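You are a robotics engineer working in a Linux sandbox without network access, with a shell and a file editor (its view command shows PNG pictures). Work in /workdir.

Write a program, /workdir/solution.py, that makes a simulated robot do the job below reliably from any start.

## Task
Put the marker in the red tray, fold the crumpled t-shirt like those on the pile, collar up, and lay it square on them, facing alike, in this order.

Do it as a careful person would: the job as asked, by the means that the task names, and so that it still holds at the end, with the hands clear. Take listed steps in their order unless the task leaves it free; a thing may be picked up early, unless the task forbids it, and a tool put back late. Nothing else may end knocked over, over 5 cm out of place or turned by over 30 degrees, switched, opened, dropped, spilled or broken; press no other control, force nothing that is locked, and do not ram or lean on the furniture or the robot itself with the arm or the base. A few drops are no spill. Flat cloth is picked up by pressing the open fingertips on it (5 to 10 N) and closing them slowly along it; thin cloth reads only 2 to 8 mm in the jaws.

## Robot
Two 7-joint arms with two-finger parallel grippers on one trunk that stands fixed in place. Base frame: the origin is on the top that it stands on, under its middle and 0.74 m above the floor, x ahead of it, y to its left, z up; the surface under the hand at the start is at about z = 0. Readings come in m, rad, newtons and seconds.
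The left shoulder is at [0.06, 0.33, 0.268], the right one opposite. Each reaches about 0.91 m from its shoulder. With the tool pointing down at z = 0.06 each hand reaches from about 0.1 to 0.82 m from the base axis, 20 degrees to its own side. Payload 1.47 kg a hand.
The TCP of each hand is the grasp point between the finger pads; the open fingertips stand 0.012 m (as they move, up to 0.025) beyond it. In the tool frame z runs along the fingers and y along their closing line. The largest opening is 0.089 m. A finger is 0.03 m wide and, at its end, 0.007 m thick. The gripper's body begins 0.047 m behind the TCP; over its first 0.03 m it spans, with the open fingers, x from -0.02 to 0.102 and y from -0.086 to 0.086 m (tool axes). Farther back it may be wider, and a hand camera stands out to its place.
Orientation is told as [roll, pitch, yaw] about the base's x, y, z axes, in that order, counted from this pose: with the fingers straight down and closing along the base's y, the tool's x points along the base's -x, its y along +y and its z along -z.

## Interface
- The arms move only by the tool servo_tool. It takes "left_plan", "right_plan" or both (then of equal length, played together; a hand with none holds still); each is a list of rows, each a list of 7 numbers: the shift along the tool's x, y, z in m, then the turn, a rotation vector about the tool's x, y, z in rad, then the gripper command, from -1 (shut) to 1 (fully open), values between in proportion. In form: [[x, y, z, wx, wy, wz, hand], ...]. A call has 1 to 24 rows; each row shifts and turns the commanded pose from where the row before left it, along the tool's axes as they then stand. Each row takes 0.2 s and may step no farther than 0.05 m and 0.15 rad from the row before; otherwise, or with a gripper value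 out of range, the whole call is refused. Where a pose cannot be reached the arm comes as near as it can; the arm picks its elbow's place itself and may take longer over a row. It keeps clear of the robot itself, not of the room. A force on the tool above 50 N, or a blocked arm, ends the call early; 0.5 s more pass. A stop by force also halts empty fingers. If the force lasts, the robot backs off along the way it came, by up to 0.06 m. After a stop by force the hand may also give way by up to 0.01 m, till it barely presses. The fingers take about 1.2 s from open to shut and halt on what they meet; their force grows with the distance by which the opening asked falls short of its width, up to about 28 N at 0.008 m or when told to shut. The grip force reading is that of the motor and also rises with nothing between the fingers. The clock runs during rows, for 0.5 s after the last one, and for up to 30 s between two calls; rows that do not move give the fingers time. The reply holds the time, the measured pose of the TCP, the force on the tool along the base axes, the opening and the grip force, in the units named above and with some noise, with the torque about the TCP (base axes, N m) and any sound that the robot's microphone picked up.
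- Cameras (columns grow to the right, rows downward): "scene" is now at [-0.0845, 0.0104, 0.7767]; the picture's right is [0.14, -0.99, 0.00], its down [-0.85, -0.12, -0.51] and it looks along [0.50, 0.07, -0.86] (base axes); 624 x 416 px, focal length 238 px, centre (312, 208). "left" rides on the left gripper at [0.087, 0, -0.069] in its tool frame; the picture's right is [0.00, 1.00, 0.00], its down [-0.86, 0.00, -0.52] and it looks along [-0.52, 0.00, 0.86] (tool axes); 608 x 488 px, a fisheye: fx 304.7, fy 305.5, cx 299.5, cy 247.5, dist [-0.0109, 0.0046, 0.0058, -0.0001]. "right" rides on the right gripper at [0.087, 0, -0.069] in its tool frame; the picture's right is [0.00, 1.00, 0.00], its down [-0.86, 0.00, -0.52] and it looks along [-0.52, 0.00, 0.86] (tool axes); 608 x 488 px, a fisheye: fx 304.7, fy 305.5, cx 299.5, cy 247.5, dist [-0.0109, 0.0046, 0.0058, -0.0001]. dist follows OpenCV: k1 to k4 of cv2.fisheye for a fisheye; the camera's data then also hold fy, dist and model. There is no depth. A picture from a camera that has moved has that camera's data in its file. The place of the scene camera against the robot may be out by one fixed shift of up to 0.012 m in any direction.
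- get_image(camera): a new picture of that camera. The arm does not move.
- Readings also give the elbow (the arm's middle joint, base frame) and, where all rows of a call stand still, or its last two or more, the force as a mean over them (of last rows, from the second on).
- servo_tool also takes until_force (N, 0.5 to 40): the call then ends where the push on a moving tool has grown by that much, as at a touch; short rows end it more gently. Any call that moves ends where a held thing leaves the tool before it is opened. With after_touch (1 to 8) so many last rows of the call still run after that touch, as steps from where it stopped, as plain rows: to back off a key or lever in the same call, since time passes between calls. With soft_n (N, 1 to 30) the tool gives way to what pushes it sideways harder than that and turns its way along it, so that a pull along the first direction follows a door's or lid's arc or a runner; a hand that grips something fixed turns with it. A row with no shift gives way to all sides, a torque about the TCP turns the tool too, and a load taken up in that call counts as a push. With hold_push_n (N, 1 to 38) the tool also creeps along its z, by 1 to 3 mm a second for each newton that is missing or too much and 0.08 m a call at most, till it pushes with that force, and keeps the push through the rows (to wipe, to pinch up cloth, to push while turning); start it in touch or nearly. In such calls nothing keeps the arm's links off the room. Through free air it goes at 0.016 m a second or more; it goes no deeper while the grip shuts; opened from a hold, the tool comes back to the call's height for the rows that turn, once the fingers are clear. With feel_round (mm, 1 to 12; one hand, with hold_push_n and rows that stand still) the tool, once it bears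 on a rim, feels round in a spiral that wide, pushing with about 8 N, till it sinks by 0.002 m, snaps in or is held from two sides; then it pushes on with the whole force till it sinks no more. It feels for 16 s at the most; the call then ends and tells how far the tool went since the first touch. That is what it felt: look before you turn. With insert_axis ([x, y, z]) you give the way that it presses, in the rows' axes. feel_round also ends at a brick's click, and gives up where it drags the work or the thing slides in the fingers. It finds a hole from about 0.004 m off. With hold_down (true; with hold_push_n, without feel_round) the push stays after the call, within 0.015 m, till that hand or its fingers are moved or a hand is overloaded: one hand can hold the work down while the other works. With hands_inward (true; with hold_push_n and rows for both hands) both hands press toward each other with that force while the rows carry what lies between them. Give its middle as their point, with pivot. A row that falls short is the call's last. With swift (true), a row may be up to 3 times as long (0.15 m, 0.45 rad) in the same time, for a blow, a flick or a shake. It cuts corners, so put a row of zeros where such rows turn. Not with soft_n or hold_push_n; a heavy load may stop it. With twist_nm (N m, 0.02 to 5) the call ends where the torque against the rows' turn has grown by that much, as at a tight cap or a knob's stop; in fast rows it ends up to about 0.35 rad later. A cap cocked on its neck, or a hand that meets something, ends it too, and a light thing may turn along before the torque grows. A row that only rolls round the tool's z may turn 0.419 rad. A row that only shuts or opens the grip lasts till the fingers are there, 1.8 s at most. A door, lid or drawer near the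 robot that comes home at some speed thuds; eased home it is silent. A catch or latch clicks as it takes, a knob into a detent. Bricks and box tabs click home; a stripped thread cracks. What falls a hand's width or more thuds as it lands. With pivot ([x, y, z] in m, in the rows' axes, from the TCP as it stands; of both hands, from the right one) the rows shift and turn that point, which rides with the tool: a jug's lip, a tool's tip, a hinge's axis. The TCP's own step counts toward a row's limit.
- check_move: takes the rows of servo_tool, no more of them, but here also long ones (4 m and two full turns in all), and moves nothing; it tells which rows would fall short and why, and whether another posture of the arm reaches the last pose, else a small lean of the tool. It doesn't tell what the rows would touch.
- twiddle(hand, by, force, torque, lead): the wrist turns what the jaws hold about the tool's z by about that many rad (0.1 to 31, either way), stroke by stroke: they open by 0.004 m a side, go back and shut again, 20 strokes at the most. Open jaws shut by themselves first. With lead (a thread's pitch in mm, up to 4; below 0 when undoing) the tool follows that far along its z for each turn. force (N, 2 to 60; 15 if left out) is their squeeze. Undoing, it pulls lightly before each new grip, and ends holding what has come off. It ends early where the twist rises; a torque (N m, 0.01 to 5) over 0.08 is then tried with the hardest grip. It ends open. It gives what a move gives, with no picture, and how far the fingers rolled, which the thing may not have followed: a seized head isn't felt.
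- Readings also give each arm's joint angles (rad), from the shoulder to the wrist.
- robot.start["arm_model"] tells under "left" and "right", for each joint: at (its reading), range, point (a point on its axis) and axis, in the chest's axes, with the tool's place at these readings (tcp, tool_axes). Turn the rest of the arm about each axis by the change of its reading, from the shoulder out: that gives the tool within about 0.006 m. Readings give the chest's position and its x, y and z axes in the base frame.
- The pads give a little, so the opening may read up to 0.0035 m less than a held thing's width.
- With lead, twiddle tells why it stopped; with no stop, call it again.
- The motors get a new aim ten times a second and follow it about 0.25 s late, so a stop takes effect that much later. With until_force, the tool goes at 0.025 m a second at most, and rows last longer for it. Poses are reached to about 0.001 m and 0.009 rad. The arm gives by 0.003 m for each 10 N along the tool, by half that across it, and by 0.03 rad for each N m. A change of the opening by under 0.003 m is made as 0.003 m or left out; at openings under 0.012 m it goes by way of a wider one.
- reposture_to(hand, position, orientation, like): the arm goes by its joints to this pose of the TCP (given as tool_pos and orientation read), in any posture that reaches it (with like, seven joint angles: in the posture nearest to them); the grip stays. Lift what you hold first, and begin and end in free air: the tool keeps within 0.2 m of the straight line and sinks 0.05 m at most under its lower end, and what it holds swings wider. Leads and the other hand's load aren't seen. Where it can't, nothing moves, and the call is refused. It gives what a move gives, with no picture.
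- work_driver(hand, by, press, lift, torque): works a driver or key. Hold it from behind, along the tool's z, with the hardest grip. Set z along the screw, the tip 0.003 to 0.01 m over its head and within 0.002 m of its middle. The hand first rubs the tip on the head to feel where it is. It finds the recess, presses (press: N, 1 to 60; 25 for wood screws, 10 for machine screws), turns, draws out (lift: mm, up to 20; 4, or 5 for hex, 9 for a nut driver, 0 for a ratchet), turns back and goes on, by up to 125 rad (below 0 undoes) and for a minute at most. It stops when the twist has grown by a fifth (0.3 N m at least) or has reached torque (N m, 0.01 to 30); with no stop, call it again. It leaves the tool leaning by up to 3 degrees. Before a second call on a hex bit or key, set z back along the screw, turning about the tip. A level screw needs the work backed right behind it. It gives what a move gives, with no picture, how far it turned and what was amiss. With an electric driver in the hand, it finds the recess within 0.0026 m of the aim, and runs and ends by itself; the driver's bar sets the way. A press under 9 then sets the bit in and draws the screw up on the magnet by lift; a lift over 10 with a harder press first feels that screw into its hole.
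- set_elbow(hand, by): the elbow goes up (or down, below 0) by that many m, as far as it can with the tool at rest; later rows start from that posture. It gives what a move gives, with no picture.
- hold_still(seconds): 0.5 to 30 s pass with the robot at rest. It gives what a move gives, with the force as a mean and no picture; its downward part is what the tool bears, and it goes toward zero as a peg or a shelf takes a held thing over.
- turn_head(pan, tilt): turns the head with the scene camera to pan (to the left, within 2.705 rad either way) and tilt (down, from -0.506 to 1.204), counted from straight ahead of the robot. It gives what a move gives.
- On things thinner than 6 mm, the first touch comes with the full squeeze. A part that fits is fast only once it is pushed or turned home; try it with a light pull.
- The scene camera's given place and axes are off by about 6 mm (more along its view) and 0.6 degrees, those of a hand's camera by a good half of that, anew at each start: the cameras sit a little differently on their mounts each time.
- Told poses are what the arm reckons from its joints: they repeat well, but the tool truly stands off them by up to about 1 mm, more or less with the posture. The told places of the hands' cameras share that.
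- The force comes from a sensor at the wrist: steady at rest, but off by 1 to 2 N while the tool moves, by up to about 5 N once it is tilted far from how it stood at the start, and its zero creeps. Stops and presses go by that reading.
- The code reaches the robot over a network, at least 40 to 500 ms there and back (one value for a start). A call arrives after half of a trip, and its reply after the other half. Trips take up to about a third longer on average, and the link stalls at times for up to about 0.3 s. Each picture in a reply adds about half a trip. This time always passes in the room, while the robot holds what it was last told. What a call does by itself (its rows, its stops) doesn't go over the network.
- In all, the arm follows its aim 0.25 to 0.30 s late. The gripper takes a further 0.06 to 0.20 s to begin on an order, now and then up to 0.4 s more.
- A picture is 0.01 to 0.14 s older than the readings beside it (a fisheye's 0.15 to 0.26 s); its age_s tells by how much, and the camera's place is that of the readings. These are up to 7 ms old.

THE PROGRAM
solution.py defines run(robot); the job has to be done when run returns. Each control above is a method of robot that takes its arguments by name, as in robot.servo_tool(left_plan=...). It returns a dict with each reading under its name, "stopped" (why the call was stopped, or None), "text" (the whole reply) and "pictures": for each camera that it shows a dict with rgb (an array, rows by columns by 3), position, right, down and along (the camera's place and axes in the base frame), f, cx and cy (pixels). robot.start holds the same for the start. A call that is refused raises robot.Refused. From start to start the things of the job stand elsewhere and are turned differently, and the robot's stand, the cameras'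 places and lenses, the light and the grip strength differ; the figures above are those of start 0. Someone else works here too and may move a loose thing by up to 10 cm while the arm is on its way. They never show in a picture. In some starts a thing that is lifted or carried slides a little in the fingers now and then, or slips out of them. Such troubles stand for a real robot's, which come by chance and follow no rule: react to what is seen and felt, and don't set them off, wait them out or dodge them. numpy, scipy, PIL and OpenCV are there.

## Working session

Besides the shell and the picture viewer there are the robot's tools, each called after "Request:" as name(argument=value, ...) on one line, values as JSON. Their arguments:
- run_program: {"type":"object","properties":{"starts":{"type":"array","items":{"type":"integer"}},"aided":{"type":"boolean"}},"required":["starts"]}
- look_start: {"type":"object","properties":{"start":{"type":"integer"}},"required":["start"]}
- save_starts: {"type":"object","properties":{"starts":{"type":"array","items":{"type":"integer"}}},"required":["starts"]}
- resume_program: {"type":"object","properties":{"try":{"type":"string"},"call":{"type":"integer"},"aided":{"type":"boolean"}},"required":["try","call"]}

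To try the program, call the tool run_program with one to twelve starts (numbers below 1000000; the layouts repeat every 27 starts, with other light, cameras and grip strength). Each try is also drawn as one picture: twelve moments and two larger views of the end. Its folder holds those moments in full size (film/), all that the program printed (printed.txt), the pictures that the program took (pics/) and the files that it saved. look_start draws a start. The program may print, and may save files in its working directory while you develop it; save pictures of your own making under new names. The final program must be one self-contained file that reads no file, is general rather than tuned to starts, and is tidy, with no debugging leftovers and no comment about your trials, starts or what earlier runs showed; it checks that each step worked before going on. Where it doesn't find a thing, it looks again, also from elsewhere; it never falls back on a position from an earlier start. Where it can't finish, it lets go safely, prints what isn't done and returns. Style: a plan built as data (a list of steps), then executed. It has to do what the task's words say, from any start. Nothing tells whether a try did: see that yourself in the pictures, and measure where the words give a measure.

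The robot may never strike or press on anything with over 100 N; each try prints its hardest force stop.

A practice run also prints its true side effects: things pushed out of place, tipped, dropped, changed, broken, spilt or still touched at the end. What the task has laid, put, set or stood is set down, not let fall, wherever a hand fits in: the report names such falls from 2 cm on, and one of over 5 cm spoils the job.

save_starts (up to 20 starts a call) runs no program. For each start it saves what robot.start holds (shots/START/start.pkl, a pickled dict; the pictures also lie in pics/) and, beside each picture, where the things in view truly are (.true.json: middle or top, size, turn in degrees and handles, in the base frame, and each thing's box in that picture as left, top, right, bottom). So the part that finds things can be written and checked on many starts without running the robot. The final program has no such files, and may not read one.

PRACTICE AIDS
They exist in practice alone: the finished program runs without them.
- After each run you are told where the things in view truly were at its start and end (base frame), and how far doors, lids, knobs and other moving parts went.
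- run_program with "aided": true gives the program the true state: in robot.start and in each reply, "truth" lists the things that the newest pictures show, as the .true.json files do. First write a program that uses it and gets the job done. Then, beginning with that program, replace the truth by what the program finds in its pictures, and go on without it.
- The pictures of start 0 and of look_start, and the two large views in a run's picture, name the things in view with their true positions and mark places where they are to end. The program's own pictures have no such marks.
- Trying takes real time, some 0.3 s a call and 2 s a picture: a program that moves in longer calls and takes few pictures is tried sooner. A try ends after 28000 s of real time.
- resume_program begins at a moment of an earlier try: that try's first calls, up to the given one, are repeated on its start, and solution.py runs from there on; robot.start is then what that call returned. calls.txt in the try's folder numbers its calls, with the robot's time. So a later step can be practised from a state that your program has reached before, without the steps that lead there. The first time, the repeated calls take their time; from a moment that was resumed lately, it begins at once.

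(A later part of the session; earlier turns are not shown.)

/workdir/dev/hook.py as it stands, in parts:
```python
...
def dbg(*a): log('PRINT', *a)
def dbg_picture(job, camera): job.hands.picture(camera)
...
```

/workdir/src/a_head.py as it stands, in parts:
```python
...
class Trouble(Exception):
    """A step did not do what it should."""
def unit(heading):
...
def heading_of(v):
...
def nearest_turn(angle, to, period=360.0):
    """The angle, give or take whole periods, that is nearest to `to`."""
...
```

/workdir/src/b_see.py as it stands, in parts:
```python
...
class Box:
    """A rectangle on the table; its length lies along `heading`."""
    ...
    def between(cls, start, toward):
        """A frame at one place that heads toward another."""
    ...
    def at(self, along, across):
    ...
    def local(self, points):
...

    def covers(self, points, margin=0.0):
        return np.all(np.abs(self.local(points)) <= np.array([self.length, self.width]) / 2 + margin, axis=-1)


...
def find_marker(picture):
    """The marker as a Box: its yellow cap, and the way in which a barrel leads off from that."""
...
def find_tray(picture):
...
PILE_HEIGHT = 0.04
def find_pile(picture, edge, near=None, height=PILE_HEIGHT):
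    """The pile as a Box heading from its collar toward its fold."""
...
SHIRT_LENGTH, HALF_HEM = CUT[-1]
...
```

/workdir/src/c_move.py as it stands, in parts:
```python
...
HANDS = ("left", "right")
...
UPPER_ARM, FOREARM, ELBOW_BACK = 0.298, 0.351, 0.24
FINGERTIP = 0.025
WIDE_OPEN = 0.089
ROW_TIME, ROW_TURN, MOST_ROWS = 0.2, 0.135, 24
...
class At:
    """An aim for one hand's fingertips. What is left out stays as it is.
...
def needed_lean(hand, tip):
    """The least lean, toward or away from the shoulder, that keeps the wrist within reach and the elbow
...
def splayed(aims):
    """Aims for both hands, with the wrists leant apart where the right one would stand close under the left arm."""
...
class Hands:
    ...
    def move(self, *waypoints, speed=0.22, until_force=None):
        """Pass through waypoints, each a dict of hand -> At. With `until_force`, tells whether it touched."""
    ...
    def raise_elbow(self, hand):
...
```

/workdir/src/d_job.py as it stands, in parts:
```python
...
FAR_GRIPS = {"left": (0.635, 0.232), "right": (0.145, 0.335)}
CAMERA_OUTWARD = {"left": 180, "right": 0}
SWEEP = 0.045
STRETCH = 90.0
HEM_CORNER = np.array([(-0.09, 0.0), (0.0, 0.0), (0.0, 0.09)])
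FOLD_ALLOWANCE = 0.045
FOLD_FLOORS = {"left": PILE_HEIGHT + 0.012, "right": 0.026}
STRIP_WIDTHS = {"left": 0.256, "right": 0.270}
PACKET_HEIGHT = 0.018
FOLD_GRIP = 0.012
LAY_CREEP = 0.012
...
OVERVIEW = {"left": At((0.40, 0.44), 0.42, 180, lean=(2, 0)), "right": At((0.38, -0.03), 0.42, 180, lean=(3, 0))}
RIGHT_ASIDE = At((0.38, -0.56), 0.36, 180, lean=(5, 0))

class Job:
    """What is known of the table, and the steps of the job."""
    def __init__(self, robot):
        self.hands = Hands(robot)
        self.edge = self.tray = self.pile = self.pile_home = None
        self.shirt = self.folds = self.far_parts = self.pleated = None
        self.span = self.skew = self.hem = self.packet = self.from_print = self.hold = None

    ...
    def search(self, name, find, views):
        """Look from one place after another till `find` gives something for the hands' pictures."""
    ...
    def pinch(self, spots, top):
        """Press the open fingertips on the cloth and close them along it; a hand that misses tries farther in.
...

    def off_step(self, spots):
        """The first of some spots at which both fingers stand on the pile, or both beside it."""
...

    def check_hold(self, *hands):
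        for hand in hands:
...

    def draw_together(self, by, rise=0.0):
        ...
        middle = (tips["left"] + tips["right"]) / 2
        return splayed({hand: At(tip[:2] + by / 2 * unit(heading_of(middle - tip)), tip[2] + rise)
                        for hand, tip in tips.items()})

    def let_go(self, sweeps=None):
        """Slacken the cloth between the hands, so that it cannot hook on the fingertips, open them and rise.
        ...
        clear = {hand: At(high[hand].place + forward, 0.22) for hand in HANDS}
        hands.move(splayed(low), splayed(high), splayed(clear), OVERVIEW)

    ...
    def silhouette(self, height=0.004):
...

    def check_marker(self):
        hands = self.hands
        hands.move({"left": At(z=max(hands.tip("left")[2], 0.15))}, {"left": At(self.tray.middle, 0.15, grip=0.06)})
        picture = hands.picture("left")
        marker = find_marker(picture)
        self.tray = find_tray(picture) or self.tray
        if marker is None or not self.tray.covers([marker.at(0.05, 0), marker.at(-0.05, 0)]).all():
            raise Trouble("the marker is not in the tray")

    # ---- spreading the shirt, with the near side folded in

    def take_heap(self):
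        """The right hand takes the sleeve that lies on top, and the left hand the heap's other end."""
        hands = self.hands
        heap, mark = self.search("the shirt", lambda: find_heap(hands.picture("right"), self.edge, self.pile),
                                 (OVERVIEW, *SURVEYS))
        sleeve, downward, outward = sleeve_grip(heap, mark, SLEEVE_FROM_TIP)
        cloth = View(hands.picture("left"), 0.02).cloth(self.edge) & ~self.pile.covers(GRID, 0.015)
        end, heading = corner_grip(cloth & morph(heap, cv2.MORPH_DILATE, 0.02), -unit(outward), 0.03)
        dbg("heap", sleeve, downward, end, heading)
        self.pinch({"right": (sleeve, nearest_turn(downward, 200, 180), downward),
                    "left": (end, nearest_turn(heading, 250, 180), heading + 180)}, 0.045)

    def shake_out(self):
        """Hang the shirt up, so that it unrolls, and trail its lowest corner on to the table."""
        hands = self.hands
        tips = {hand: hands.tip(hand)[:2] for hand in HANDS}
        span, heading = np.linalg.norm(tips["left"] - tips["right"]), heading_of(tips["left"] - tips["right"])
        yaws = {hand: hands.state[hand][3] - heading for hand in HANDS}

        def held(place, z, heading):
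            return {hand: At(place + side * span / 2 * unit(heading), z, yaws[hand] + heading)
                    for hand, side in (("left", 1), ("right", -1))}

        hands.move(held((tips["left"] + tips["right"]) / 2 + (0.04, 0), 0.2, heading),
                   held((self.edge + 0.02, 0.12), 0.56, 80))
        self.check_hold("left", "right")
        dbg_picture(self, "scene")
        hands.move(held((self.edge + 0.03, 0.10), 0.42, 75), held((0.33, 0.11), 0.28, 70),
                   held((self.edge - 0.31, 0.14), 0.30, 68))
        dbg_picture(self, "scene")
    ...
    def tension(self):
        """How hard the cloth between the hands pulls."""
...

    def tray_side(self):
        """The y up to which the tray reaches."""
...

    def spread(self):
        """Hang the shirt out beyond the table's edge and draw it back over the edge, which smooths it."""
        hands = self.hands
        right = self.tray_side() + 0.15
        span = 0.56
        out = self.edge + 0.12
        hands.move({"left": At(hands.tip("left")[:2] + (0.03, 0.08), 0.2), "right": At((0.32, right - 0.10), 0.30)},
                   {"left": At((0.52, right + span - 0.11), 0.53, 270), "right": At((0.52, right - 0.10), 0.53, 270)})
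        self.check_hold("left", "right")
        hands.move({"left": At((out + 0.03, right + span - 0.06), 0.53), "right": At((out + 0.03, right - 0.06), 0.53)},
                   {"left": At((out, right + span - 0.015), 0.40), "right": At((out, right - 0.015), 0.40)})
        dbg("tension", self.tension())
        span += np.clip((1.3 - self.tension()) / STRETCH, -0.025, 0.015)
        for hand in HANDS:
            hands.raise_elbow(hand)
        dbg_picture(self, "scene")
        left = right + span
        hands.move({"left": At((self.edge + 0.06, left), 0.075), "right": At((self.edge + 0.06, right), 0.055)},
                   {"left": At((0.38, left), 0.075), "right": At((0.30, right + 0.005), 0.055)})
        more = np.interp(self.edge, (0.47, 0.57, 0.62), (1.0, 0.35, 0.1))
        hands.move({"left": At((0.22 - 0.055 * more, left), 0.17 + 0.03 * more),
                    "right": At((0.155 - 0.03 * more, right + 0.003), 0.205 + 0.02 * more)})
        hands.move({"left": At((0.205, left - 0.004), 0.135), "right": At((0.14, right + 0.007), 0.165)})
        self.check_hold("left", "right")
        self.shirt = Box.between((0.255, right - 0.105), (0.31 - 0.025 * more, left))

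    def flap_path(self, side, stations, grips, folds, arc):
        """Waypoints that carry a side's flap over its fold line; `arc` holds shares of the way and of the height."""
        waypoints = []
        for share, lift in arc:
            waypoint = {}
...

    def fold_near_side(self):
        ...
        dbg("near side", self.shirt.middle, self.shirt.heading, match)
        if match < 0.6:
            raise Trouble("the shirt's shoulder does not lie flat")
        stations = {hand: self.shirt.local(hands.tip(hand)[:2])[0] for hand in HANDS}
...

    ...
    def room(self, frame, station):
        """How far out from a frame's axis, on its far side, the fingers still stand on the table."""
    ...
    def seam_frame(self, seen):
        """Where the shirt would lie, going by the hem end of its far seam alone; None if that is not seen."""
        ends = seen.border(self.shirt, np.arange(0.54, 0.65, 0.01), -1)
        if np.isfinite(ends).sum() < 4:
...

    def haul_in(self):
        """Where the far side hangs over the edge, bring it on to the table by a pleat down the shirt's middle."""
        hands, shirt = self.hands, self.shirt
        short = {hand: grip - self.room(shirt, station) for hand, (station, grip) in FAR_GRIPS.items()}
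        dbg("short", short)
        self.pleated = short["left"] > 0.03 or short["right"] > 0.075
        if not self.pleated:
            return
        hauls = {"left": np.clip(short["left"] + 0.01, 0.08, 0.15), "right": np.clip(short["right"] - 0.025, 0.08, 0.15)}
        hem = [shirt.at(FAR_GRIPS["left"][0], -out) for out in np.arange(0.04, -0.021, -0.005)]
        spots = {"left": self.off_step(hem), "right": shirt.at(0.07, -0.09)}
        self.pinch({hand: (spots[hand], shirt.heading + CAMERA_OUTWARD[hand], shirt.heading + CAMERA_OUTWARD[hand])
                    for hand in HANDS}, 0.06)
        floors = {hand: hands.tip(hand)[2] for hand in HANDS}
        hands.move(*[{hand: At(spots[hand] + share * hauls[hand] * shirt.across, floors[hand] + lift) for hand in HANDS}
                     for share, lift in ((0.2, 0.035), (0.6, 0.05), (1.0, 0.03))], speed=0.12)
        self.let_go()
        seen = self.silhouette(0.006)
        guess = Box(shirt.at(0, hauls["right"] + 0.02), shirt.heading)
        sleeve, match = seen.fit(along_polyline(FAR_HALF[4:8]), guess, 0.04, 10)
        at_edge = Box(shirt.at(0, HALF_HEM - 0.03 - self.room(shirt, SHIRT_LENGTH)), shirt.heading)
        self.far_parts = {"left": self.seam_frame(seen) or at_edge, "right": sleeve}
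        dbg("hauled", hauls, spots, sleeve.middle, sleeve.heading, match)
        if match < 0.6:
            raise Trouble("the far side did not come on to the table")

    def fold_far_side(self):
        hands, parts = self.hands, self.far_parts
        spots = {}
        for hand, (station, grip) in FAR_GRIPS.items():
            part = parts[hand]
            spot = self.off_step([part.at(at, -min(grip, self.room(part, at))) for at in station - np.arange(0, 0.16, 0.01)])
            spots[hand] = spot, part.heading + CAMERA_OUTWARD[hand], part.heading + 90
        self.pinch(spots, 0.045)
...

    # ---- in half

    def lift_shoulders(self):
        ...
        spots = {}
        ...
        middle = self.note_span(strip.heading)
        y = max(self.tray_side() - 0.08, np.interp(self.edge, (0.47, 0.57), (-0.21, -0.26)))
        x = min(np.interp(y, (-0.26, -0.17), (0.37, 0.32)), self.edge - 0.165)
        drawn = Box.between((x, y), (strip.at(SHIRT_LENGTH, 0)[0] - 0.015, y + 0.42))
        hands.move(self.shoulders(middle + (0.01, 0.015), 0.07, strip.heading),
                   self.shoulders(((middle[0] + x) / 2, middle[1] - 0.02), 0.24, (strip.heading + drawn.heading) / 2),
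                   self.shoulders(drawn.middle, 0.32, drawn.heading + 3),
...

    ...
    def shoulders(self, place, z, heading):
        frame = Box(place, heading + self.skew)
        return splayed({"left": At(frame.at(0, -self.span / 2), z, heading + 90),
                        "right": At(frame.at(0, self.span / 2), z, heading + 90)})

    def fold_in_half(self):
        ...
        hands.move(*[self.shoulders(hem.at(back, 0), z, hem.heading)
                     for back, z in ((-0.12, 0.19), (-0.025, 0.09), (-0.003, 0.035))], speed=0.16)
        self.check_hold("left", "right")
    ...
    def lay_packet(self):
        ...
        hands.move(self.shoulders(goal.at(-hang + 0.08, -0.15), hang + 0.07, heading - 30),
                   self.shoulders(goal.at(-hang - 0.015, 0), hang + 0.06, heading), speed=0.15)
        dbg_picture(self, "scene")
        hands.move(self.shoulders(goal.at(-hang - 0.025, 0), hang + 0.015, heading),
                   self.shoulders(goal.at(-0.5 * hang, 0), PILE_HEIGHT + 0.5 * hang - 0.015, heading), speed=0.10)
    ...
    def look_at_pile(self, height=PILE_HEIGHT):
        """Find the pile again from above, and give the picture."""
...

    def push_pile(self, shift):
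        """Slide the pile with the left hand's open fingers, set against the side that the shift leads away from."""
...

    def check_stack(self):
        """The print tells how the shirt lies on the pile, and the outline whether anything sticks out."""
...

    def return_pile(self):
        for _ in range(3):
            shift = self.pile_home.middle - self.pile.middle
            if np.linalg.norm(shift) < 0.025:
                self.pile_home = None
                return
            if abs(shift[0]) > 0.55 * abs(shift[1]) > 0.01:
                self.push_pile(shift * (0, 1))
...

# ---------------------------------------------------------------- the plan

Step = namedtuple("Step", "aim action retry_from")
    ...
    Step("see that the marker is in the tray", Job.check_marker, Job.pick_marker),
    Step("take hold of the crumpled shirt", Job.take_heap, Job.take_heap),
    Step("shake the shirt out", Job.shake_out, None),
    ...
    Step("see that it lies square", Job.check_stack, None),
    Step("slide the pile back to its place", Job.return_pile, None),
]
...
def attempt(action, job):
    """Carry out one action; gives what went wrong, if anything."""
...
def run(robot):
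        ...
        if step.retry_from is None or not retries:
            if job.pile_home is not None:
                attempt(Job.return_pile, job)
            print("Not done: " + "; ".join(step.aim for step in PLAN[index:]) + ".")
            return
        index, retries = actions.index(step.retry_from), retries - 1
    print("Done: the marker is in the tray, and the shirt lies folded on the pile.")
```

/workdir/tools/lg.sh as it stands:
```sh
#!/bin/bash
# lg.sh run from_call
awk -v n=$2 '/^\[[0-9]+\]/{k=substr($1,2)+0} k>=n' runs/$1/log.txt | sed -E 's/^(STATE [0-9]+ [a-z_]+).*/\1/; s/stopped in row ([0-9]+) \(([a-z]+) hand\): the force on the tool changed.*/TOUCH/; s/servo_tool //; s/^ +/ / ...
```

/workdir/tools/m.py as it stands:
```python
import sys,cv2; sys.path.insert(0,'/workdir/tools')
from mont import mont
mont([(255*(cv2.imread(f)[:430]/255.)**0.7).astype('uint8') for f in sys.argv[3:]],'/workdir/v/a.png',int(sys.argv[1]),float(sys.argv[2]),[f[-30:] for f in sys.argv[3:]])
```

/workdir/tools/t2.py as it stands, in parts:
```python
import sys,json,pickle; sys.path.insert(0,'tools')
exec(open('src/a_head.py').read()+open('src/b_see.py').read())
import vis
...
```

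```bash
cd /workdir && for r in 019_start14 020_start14 020_start6 024_start34 019_start4 024_start47; do echo == $r; tools/lg.sh $r 40 | grep -v TRUTH | awk '/STATE.*lift_shoulders/{exit} /near side|far side|short|seam|tension|hauled/{print} /rows=(5|6|7) /{getline a; getline b; print a; print b}' | cut -c1-150; done; python3 tools/m.py 3 0.85 runs/020_start14/c05[12]_*.png runs/020_start14/c06[12]_*.png runs/020_start14/c07[67]_*.png runs/024_start34/c022_right.png runs/024_start47/c022_right.png runs/024_start34/c004_right.png
```

```text
== 019_start14
 l [0.1714,0.5223,0.2224] [-15.0,-24.0,-87.0] F [-0.5,-1.2,0.1] w 0.0041 E -0.0789
 r [0.1259,-0.0446,0.2486] [-3.0,-14.0,-89.0] F [1.2,1.1,-1.0] w 0.0036 E -0.0321
PRINT near side [ 0.2106 -0.1523] 83.21594335864751 1.0
PRINT seam [0.217 0.217 0.216 0.217 0.216 0.217 0.216 0.214 0.213 0.212 0.209]
PRINT far side [ 0.197  -0.1495] 84.25613259531319 1.0 [0.1308 0.1002]
PRINT short {'left': np.float64(-0.051772172459666616),'right': np.float64(0.0019403998586291493)}
== 020_start14
 l [0.2059,0.521,0.2027] [-15.0,-18.0,-87.0] F [-0.4,-1.0,0.1] w 0.0048 E -0.0672
 r [0.1458,-0.0454,0.2356] [-3.0,-11.0,-90.0] F [1.2,1.2,-0.8] w 0.0041 E -0.031
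PRINT near side [ 0.2624 -0.1601] 86.68058025218212 1.0
PRINT seam [0.252 0.254 0.253 0.253 0.254 0.253 0.251 0.25  0.25  0.249 0.248]
PRINT far side [ 0.2603 -0.1607] 85.66002794884095 1.0 [0.1415 0.1274]
PRINT short {'left': np.float64(-0.0024949407712644978),'right': np.float64(0.06331797789877586)}
== 020_start6
 l [0.2127,0.5978,0.1959] [-4.0,-6.0,-89.0] F [-0.4,-0.9,-0.6] w 0.0036 E -0.0519
 r [0.1518,0.038,0.232] [0.0,0.0,-90.0] F [0.0,1.3,-0.2] w 0.0036 E -0.007
PRINT near side [ 0.2379 -0.0801] 84.13433370449329 1.0
PRINT seam [0.268 0.269 0.27  0.269 0.27  0.267 0.266 0.265 0.262 0.259 0.256]
PRINT far side [ 0.2394 -0.071 ] 82.03534790440068 1.0  
PRINT short {'left': np.float64(-0.03378127862547356),'right': np.float64(0.0006619559005282549)}
== 024_start34
PRINT tension 1.65
 l [0.2128,0.6165,0.1971] [-1.0,-3.0,-90.0] F [-0.5,-0.6,0.3] w 0.0039 E -0.056
 r [0.1514,0.0625,0.2316] [0.0,0.0,-90.0] F [0.3,0.9,-0.6] w 0.0032 E 0.0111
PRINT near side [ 0.2472 -0.049 ] 84.84936430541184 1.0
PRINT seam [0.275 0.274 0.273 0.272 0.271 0.268 0.265 0.259 0.256 0.255 0.254]
PRINT far side [ 0.2568 -0.0494] 83.45666151102955 1.0 [0.1395 0.1434]
PRINT short {'left': np.float64(-0.02861363236062378),'right': np.float64(0.018182440130122268)}
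== 019_start4
 l [0.169,0.5863,0.2224] [-7.0,-15.0,-89.0] F [-0.5,-1.5,-0.7] w 0.004 E -0.063
 r [0.124,0.0153,0.2489] [0.0,0.0,-90.0] F [0.5,1.1,-0.7] w 0.004 E -0.0311
PRINT near side [ 0.2578 -0.0855] 87.2268888585193 1.0
PRINT far side [ 0.2581 -0.086 ] 87.25712136316456 1.0 [0.1425 0.101 ]
PRINT short {'left': np.float64(0.07336380968452208),'right': np.float64(0.15288846474298046)}
PRINT seam [0.152 0.151 0.153 0.154 0.156 0.157 0.159 0.158 0.16  0.159 0.159]
PRINT hauled {'left': np.float64(0.11336380968452209),'right': np.float64(0.12788846474298046)} {'left': array([0.3234,0.5466]),'right': array([ 0.351
== 024_start47
 l [0.5897,0.5685,0.422] [7.0,3.0,-90.0] F [0.1,-0.7,-0.9] w 0.0038 E 0.2061
 r [0.5877,0.0047,0.4238] [13.0,8.0,-89.0] F [0.0,1.4,-0.9] w 0.0032 E 0.2019
PRINT tension 1.0499999999999998
 l [0.1684,0.5918,0.221] [-6.0,-14.0,-89.0] F [-0.2,-1.7,-0.5] w 0.0038 E -0.0739
 r [0.1248,0.025,0.2497] [-0.0,0.0,-90.0] F [0.8,1.4,-0.6] w 0.0032 E -0.0241
PRINT near side [ 0.2469 -0.0742] 86.64946160628557 1.0
PRINT far side [ 0.2567 -0.0792] 87.50048990846204 1.0 [0.1364 0.1201]
PRINT short {'left': np.float64(0.07282380484533577),'right': np.float64(0.154434140558122)}
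PRINT seam [0.171 0.173 0.173 0.173 0.174 0.173 0.173 0.172 0.17  0.172 0.172]
PRINT hauled {'left': np.float64(0.08282380484533576),'right': np.float64(0.129434140558122)} {'left': array([0.3193,0.5537]),'right': array([ 0.3496,
```

View /workdir/v/a.png

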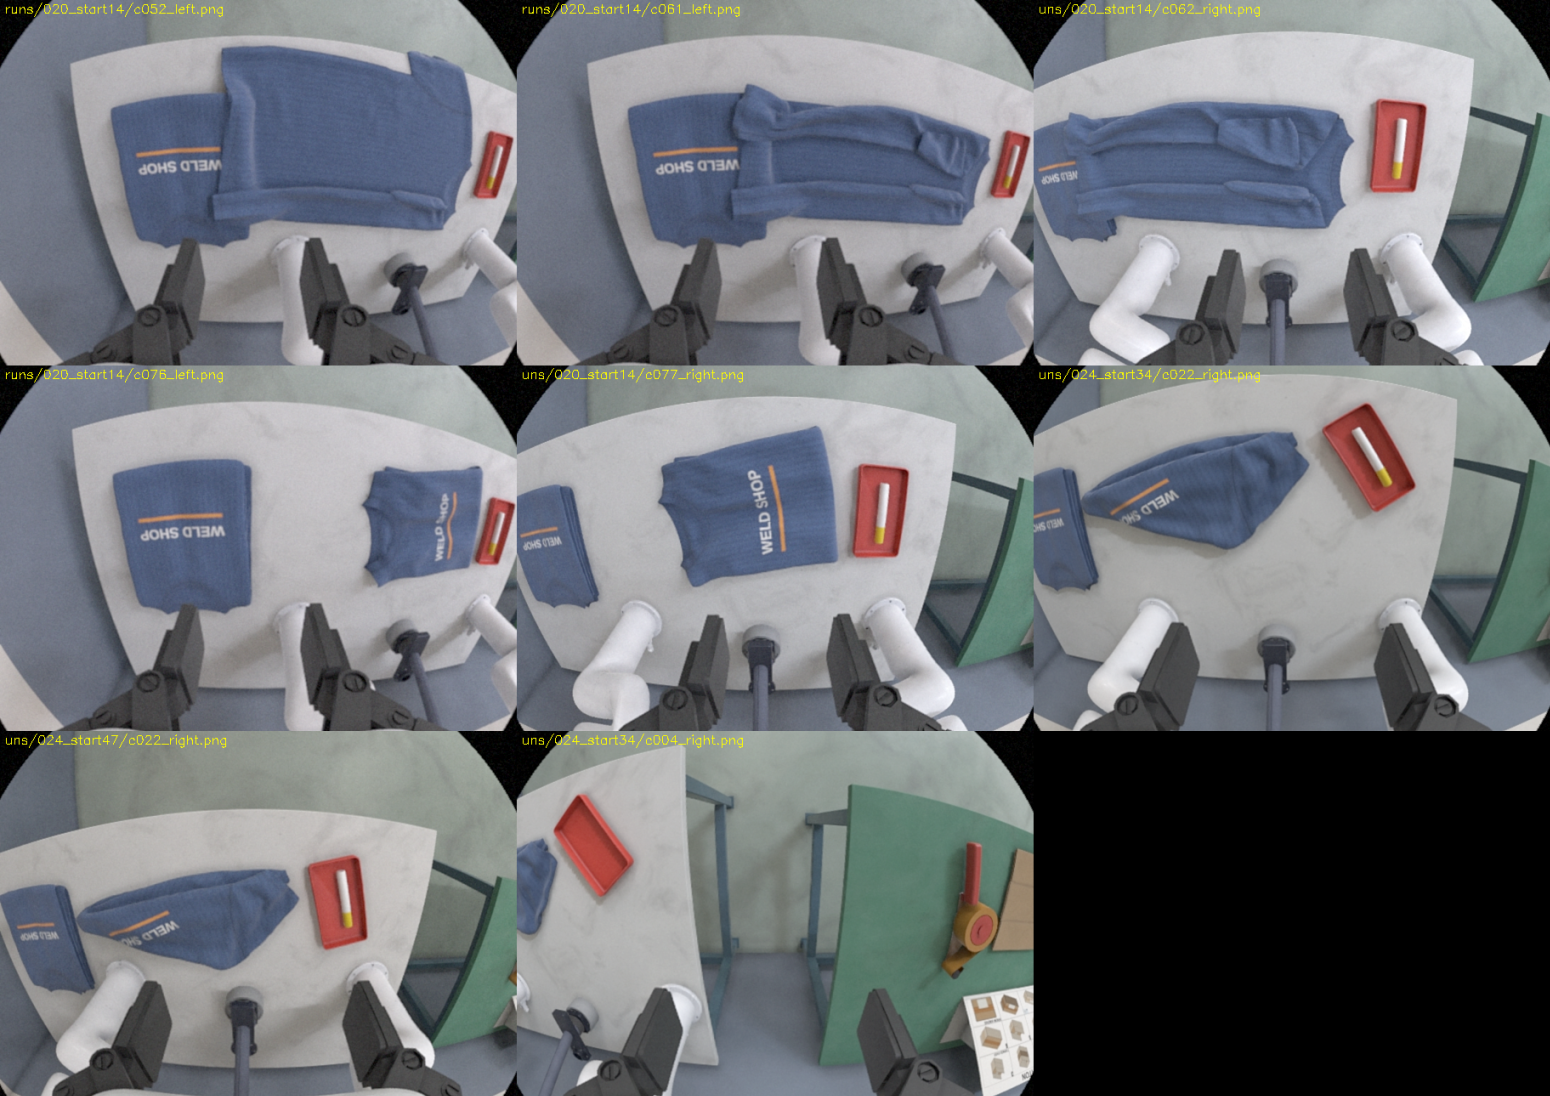

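```bash
cd /workdir && cp src/d_job.py dev/d_job_v6.txt && cp src/c_move.py dev/c_move_v6.txt && python3 - <<'E'
import re
p='src/c_move.py'; s=open(p).read()
s=re.sub(r'def splayed\(aims\):.*?return aims\n\n\n','',s,flags=re.S)
s=s.replace("FINGERTIP = 0.025\n","FINGERTIP, FINGER_WIDTH = 0.025, 0.03\n")
open(p,'w').write(s)
p='src/d_job.py'; s=open(p).read()
def rep(a,b,n=1):
    global s
    assert s.count(a)>=1,a
    s=s.replace(a,b) if n==0 else s.replace(a,b,n)
def cut(start,end,new):
    global s
    i=s.index(start); j=s.index(end,i); s=s[:i]+new+s[j:]
rep('FOLD_FLOORS = {"left": PILE_HEIGHT + 0.012, "right": 0.026}','FOLD_FLOORS = {"left": 0.020, "right": 0.026}')
rep('STRIP_WIDTHS = {"left": 0.256, "right": 0.270}','STRIP_WIDTHS = {"left": 0.256, "right": 0.274}')
rep('CAMERA_OUTWARD =','HAUL_GRIPS = {"left": (0.640, 0.190), "right": (0.078, 0.205)}\nCAMERA_OUTWARD =')
rep('RIGHT_ASIDE =','PUSH_YAWS = {"left": 135, "right": 180}\nRIGHT_ASIDE =')
rep("self.edge = self.tray = self.pile = self.pile_home = None","self.edge = self.tray = self.pile = self.tray_home = self.pile_home = None")
rep("self.shirt = self.folds = self.far_parts = self.pleated = None","self.shirt = self.folds = self.far_parts = None")
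cut("    def off_step(","    def check_hold(",'''    def push(self, hand, box, goal, gap):
        """Slide a box-shaped thing to `goal` with a hand's open fingers, which come down `gap` behind its side."""
        hands = self.hands
        shift, turn = goal.middle - box.middle, nearest_turn(goal.heading - box.heading, 0, 180)
        inward = nearest_turn(box.heading, heading_of(shift), 90)
        depth = np.abs(box.local(box.middle + unit(inward))) @ (box.length, box.width) / 2
        aside = -depth * math.tan(math.radians(heading_of(shift) - inward - turn / 2))
        yaw = nearest_turn(inward, PUSH_YAWS[hand], 180)

        def fingers(share, back, height=0.0):
            place = Box(box.middle + share * shift, inward + share * turn).at(-depth - FINGER_WIDTH / 2 - back, aside)
            dip = WIDE_OPEN / 2 * math.radians(np.linalg.norm(needed_lean(hand, np.array([*place, 0.0]))))
            return {hand: At(place, height + dip - 0.005, yaw + share * turn, WIDE_OPEN)}

        hands.move({hand: At(z=max(hands.tip(hand)[2], 0.14))}, fingers(0, gap, 0.14), fingers(0, gap, 0.045))
        if hands.move(fingers(0, gap), speed=0.1, until_force=6.0):
            raise Trouble("the fingers landed on something beside it")
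        hands.move(fingers(0, 0), fingers(0.5, 0), fingers(1, 0), speed=0.07)
        hands.move(fingers(1, gap), fingers(1, gap, 0.045), fingers(1, gap, 0.14))

''')
rep('''        return splayed({hand: At(tip[:2] + by / 2 * unit(heading_of(middle - tip)), tip[2] + rise)
                        for hand, tip in tips.items()})''','''        return {hand: At(tip[:2] + by / 2 * unit(heading_of(middle - tip)), tip[2] + rise) for hand, tip in tips.items()}''')
rep("hands.move(splayed(low), splayed(high), splayed(clear), OVERVIEW)","hands.move(low, high, clear, OVERVIEW)")
rep('''        return splayed({"left": At(frame.at(0, -self.span / 2), z, heading + 90),
                        "right": At(frame.at(0, self.span / 2), z, heading + 90)})''','''        return {"left": At(frame.at(0, -self.span / 2), z, heading + 90),
                "right": At(frame.at(0, self.span / 2), z, heading + 90)}''')
cut("    def check_marker(self):","    # ---- spreading",'''    def check_marker(self):
        hands = self.hands
        hands.move({"left": At(z=max(hands.tip("left")[2], 0.15))}, {"left": At(self.tray.middle, 0.15, grip=0.06)})
        picture = hands.picture("left")
        self.tray = find_tray(picture) or self.tray
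        self.check_in_tray(picture)

    def check_in_tray(self, picture):
        marker = find_marker(picture)
        if marker is None or not self.tray.covers([marker.at(0.05, 0), marker.at(-0.05, 0)]).all():
            raise Trouble("the marker is not in the tray")

    # ---- making room

    def look_at_tray(self):
        """Find the tray again from above, and give the picture."""
        def look():
            picture = self.hands.picture("right")
            tray = find_tray(picture)
            return (tray, picture) if tray else None

        x, y = max(self.tray.middle[0] + 0.03, 0.42), self.tray.middle[1]
        self.tray, picture = self.search("the tray", look, [
            {"right": At((x + dx, y), z, 180, WIDE_OPEN)} for dx, z in ((0.0, 0.30), (0.06, 0.45))])
        dbg("tray", self.tray.middle, self.tray.heading, self.tray.length, self.tray.width)
        return picture

    def clear_tray(self):
        """Slide the tray aside till the shirt's length fits between it and the pile; it goes back afterwards."""
        self.hands.move({"left": OVERVIEW["left"]})
        self.pile = find_pile(self.hands.picture("left"), self.edge) or self.pile
        for _ in range(3):
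            self.look_at_tray()
            tray = self.tray
            lacking = min(SHIRT_LENGTH + 0.05 - (self.pile.y_range()[0] - tray.y_range()[1]), tray.middle[1] - RIGHT_FOOT)
            if lacking < 0.012:
                return
            self.tray_home = self.tray_home or tray
            self.tray = tray.moved((np.clip(0.28 - tray.middle[0], 0, 0.3 * lacking), -lacking))
            self.push("right", tray, self.tray, 0.012)
        raise Trouble("the tray does not slide aside")

    def return_tray(self):
        for _ in range(3):
            picture = self.look_at_tray()
            tray, home = self.tray, self.tray_home or self.tray
            if np.linalg.norm(home.middle - tray.middle) < 0.025:
                self.tray_home = None
                return self.check_in_tray(picture)
            self.tray = home
            self.push("right", tray, home, 0.015)
        raise Trouble("the tray is not back in its place")

''')
cut("    def tray_side(self):","    def spread(self):","")
cut("    def spread(self):","    def flap_path(",'''    def spread(self):
        """Hang the shirt out beyond the table's edge and draw it back over the edge, which smooths it."""
        hands = self.hands
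        span = 0.56
        right = max(self.pile.y_range()[0] - 0.03 - span, self.tray.y_range()[1] + 0.125)
        out = self.edge + 0.12

        def curtain(x, z, slack=0.0):
            return {"left": At((x, right + span - slack), z, 270), "right": At((x, right), z, 270)}

        hands.move({"left": At(hands.tip("left")[:2] + (0.03, 0.03), 0.2), "right": At((0.32, right), 0.30)},
                   curtain(0.52, 0.53, 0.01))
        self.check_hold("left", "right")
        hands.move(curtain(out + 0.03, 0.53), curtain(out, 0.40))
        dbg("tension", self.tension())
        span += np.clip((1.3 - self.tension()) / STRETCH, -0.025, 0.015)
        for hand in HANDS:
            hands.raise_elbow(hand)
        dbg_picture(self, "scene")
        left = right + span
        hands.move(curtain(self.edge + 0.06, 0.055),
                   {"left": At((0.34, left), 0.055), "right": At((0.30, right + 0.005), 0.055)})
        nearest = {hand: [np.interp(self.edge, TABLE_DEPTHS, values) for values in CURTAIN_ENDS[hand]] for hand in HANDS}
        (left_x, left_z), (right_x, right_z) = nearest["left"], nearest["right"]
        hands.move({"left": At((left_x, left), left_z), "right": At((right_x, right + 0.003), right_z)})
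        hands.move({"left": At((left_x + 0.015, left - 0.004), 0.10), "right": At((right_x + 0.005, right + 0.007), 0.165)})
        self.check_hold("left", "right")
        self.shirt = Box.between((right_x + 0.115, right - 0.105), (left_x + 0.10, left))

''')
rep('HEM_CORNER =','''TABLE_DEPTHS = (0.47, 0.57, 0.62)
CURTAIN_ENDS = {"left": ((0.170, 0.195, 0.225), (0.185, 0.145, 0.135)),
                "right": ((0.125, 0.143, 0.160), (0.225, 0.213, 0.205))}
RIGHT_FOOT = -0.38
HEM_CORNER =''')
rep("np.arange(0.54, 0.65, 0.01), -1)","np.arange(0.57, 0.655, 0.01), -1)")
cut("    def haul_in(self):","    # ---- in half",'''    def haul_in(self):
        """Where the far side hangs over the edge, a pleat along its fold line brings it on to the table."""
        hands, shirt = self.hands, self.shirt
        short = {hand: grip - self.room(shirt, station) for hand, (station, grip) in FAR_GRIPS.items()}
        dbg("short", short)
        if short["left"] < 0.03 and short["right"] < 0.085:
            return
        self.pinch({hand: (shirt.at(station, -min(grip, self.room(shirt, station) + 0.008)), shirt.heading + 90,
                           shirt.heading + 90) for hand, (station, grip) in HAUL_GRIPS.items()}, 0.02)
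        spots = {hand: hands.tip(hand)[:2] for hand in HANDS}
        hauls = {hand: max(2 * (-shirt.local(spots[hand])[1] - self.folds[hand]) - 0.015, 0.05) for hand in HANDS}
        hands.move(*[{hand: At(spots[hand] + share * hauls[hand] * shirt.across, 0.012 + lift * hauls[hand])
                      for hand in HANDS} for share, lift in ((0.2, 0.3), (0.6, 0.4), (1.0, 0.1))], speed=0.10)
        self.check_hold("left", "right")
        self.let_go()
        seen = self.silhouette(0.006)
        self.far_parts = {hand: Box(shirt.at(0, hauls[hand] + 0.01), shirt.heading) for hand in HANDS}
        self.far_parts["left"] = self.seam_frame(seen) or self.far_parts["left"]
        dbg("hauled", hauls, spots)

    def fold_far_side(self):
        hands, parts = self.hands, self.far_parts
        self.pinch({hand: (parts[hand].at(station, -min(grip, self.room(parts[hand], station))),
                           parts[hand].heading + CAMERA_OUTWARD[hand], parts[hand].heading + 90)
                    for hand, (station, grip) in FAR_GRIPS.items()}, 0.025)
        held = {hand: parts[hand].local(hands.tip(hand)[:2]) for hand in HANDS}
        stations, grips = {hand: held[hand][0] for hand in HANDS}, {hand: -held[hand][1] for hand in HANDS}
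        arc = ((0.12, 0.36), (0.4, 0.64), (0.7, 0.48), (1.0, 0.0))
        hands.move(*self.flap_path(-1, stations, grips, self.folds, arc), speed=0.14)
        self.check_hold("left", "right")
        self.let_go({"left": SWEEP * self.shirt.across})

''')
cut("        y = max(self.tray_side()","        drawn =",'''        y = max(self.tray.y_range()[1] - 0.05, np.interp(self.edge, (0.47, 0.57), (-0.23, -0.26)))
        x = min(0.38, self.edge - 0.165)
''')
rep("self.shoulders(((middle[0] + x) / 2, middle[1] - 0.02), 0.24,","self.shoulders(((middle[0] + x) / 2, middle[1] + 0.02), 0.22,")
rep("self.shoulders(middle + (0.01, 0.015), 0.07, strip.heading)","self.shoulders(middle + (0.015, 0.015), 0.07, strip.heading)")
rep("(-0.025, 0.09), (-0.003, 0.035))","(-0.028, 0.09), (-0.008, 0.035))")
rep('''        if match < 0.6:
            raise Trouble("the hem does not lie flat")''','''        if match < 0.6 or abs(hem.heading - 95) > 25:
            raise Trouble("the hem does not lie flat")''')
rep("goal.at(-hang - 0.015, 0), hang + 0.06","goal.at(-hang - 0.025, 0), hang + 0.06")
rep("goal.at(-hang - 0.025, 0), hang + 0.015","goal.at(-hang - 0.038, 0), hang + 0.015")
cut("    def push_pile(self, shift):","    def check_stack(self):",'''    def slide_pile(self, goal, height):
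        """The left hand slides the pile to `goal`. A slanting way gets a leg straight ahead or back,
        which is made at its left end, clear of the arm's foot."""
        for _ in range(4):
            pile = self.pile
            x, y = goal.middle - pile.middle
            if math.hypot(x, y) < 0.025:
                return
            slant = math.copysign(0.5 * abs(y), x)
            if abs(x) > abs(slant) + 0.02 and abs(y) > 0.5 * abs(x):
                x, y = (x - slant, 0.0) if y < 0 else (slant, y)
            self.pile = Box(pile.middle + (x, y), goal.heading, pile.length, pile.width)
            padded = Box(pile.at(-COLLAR_ROOM / 2, 0), pile.heading, pile.length + COLLAR_ROOM, pile.width)
            self.push("left", padded, self.pile.moved(-COLLAR_ROOM / 2 * goal.along), 0.02)
            self.look_at_pile(height)
        raise Trouble("the pile does not slide as it should")

    def fetch_pile(self):
        """Draw the pile up beside the folded shirt, where both hands reach over it; it goes back afterwards."""
        self.look_at_pile()
        self.pile_home = self.pile_home or self.pile
        beside = max(self.packet.y_range()[1] + self.pile.width / 2 + 0.012, 0.36)
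        self.slide_pile(Box((np.interp(self.edge, (0.47, 0.62), (0.385, 0.40)), beside), 0.0), PILE_HEIGHT)

''')
rep('FOLD_GRIP = 0.012','COLLAR_ROOM = 0.02\nFOLD_GRIP = 0.012')
cut("    def return_pile(self):","# ---------------------------------------------------------------- the plan",'''    def return_pile(self):
        if self.pile_home is not None:
            self.slide_pile(self.pile_home, PILE_HEIGHT + PACKET_HEIGHT)
            self.pile_home = None


''')
rep('''    Step("take hold of the crumpled shirt"''','''    Step("slide the tray aside", Job.clear_tray, Job.clear_tray),
    Step("take hold of the crumpled shirt"''')
rep('''    Step("slide the pile back to its place", Job.return_pile, None),''','''    Step("slide the tray back to its place", Job.return_tray, Job.return_tray),
    Step("slide the pile back to its place", Job.return_pile, Job.return_pile),''')
rep('''            if job.pile_home is not None:
                attempt(Job.return_pile, job)
''','''            attempt(Job.return_pile, job)
            if job.tray_home is not None:
                attempt(Job.return_tray, job)
''')
open(p,'w').write(s)
p='src/b_see.py'; s=open(p).read()
rep('''    def covers(self, points, margin=0.0):''','''    def moved(self, shift):
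        return Box(self.middle + shift, self.heading, self.length, self.width)

    def y_range(self):
        half = (abs(self.along[1]) * self.length + abs(self.across[1]) * self.width) / 2
        return self.middle[1] - half, self.middle[1] + half

    def covers(self, points, margin=0.0):''')
open(p,'w').write(s)
E
grep -n "tray_side\|splayed\|off_step\|pleated" src/*.py; cat /tmp/x.py | head -40
```

```text
import os
TS=float(os.environ.get('TS','-0.128'))
Job.tray_side=lambda self: TS
def look_at_pile(self,height=0):
    x, y = max(self.pile.middle[0], 0.30), min(self.pile.middle[1], 0.62)
    self.hands.move({"left": At((x+0.02,y), 0.42, 180, WIDE_OPEN, lean=(4, 0))}); print('pile',self.pile.middle)
Job.look_at_pile=look_at_pile
def fold_in_half(self):
    hands=self.hands; held = (hands.tip("left")[:2] + hands.tip("right")[:2]) / 2
    hem=Box(held+0.29*unit(hands.state['left'][3]-90),hands.state['left'][3]-90)
    hands.move(*[self.shoulders(hem.at(back, 0), z, hem.heading) for back, z in ((-0.12, 0.19), (-0.03, 0.09), (-0.01, 0.035))], speed=0.16)
    self.let_go({hand: SWEEP * hem.along for hand in HANDS}); self.hem=hem
def measure_packet(self): self.packet=Box(self.hem.at(-0.135,0),self.hem.heading-180,0.352,0.272); print('packet',self.packet.middle,self.packet.heading)
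def check_stack(self): self.look_at_pile()
PLAN=[s._replace(action=globals().get(s.action.__name__,s.action)) for s in PLAN]
```

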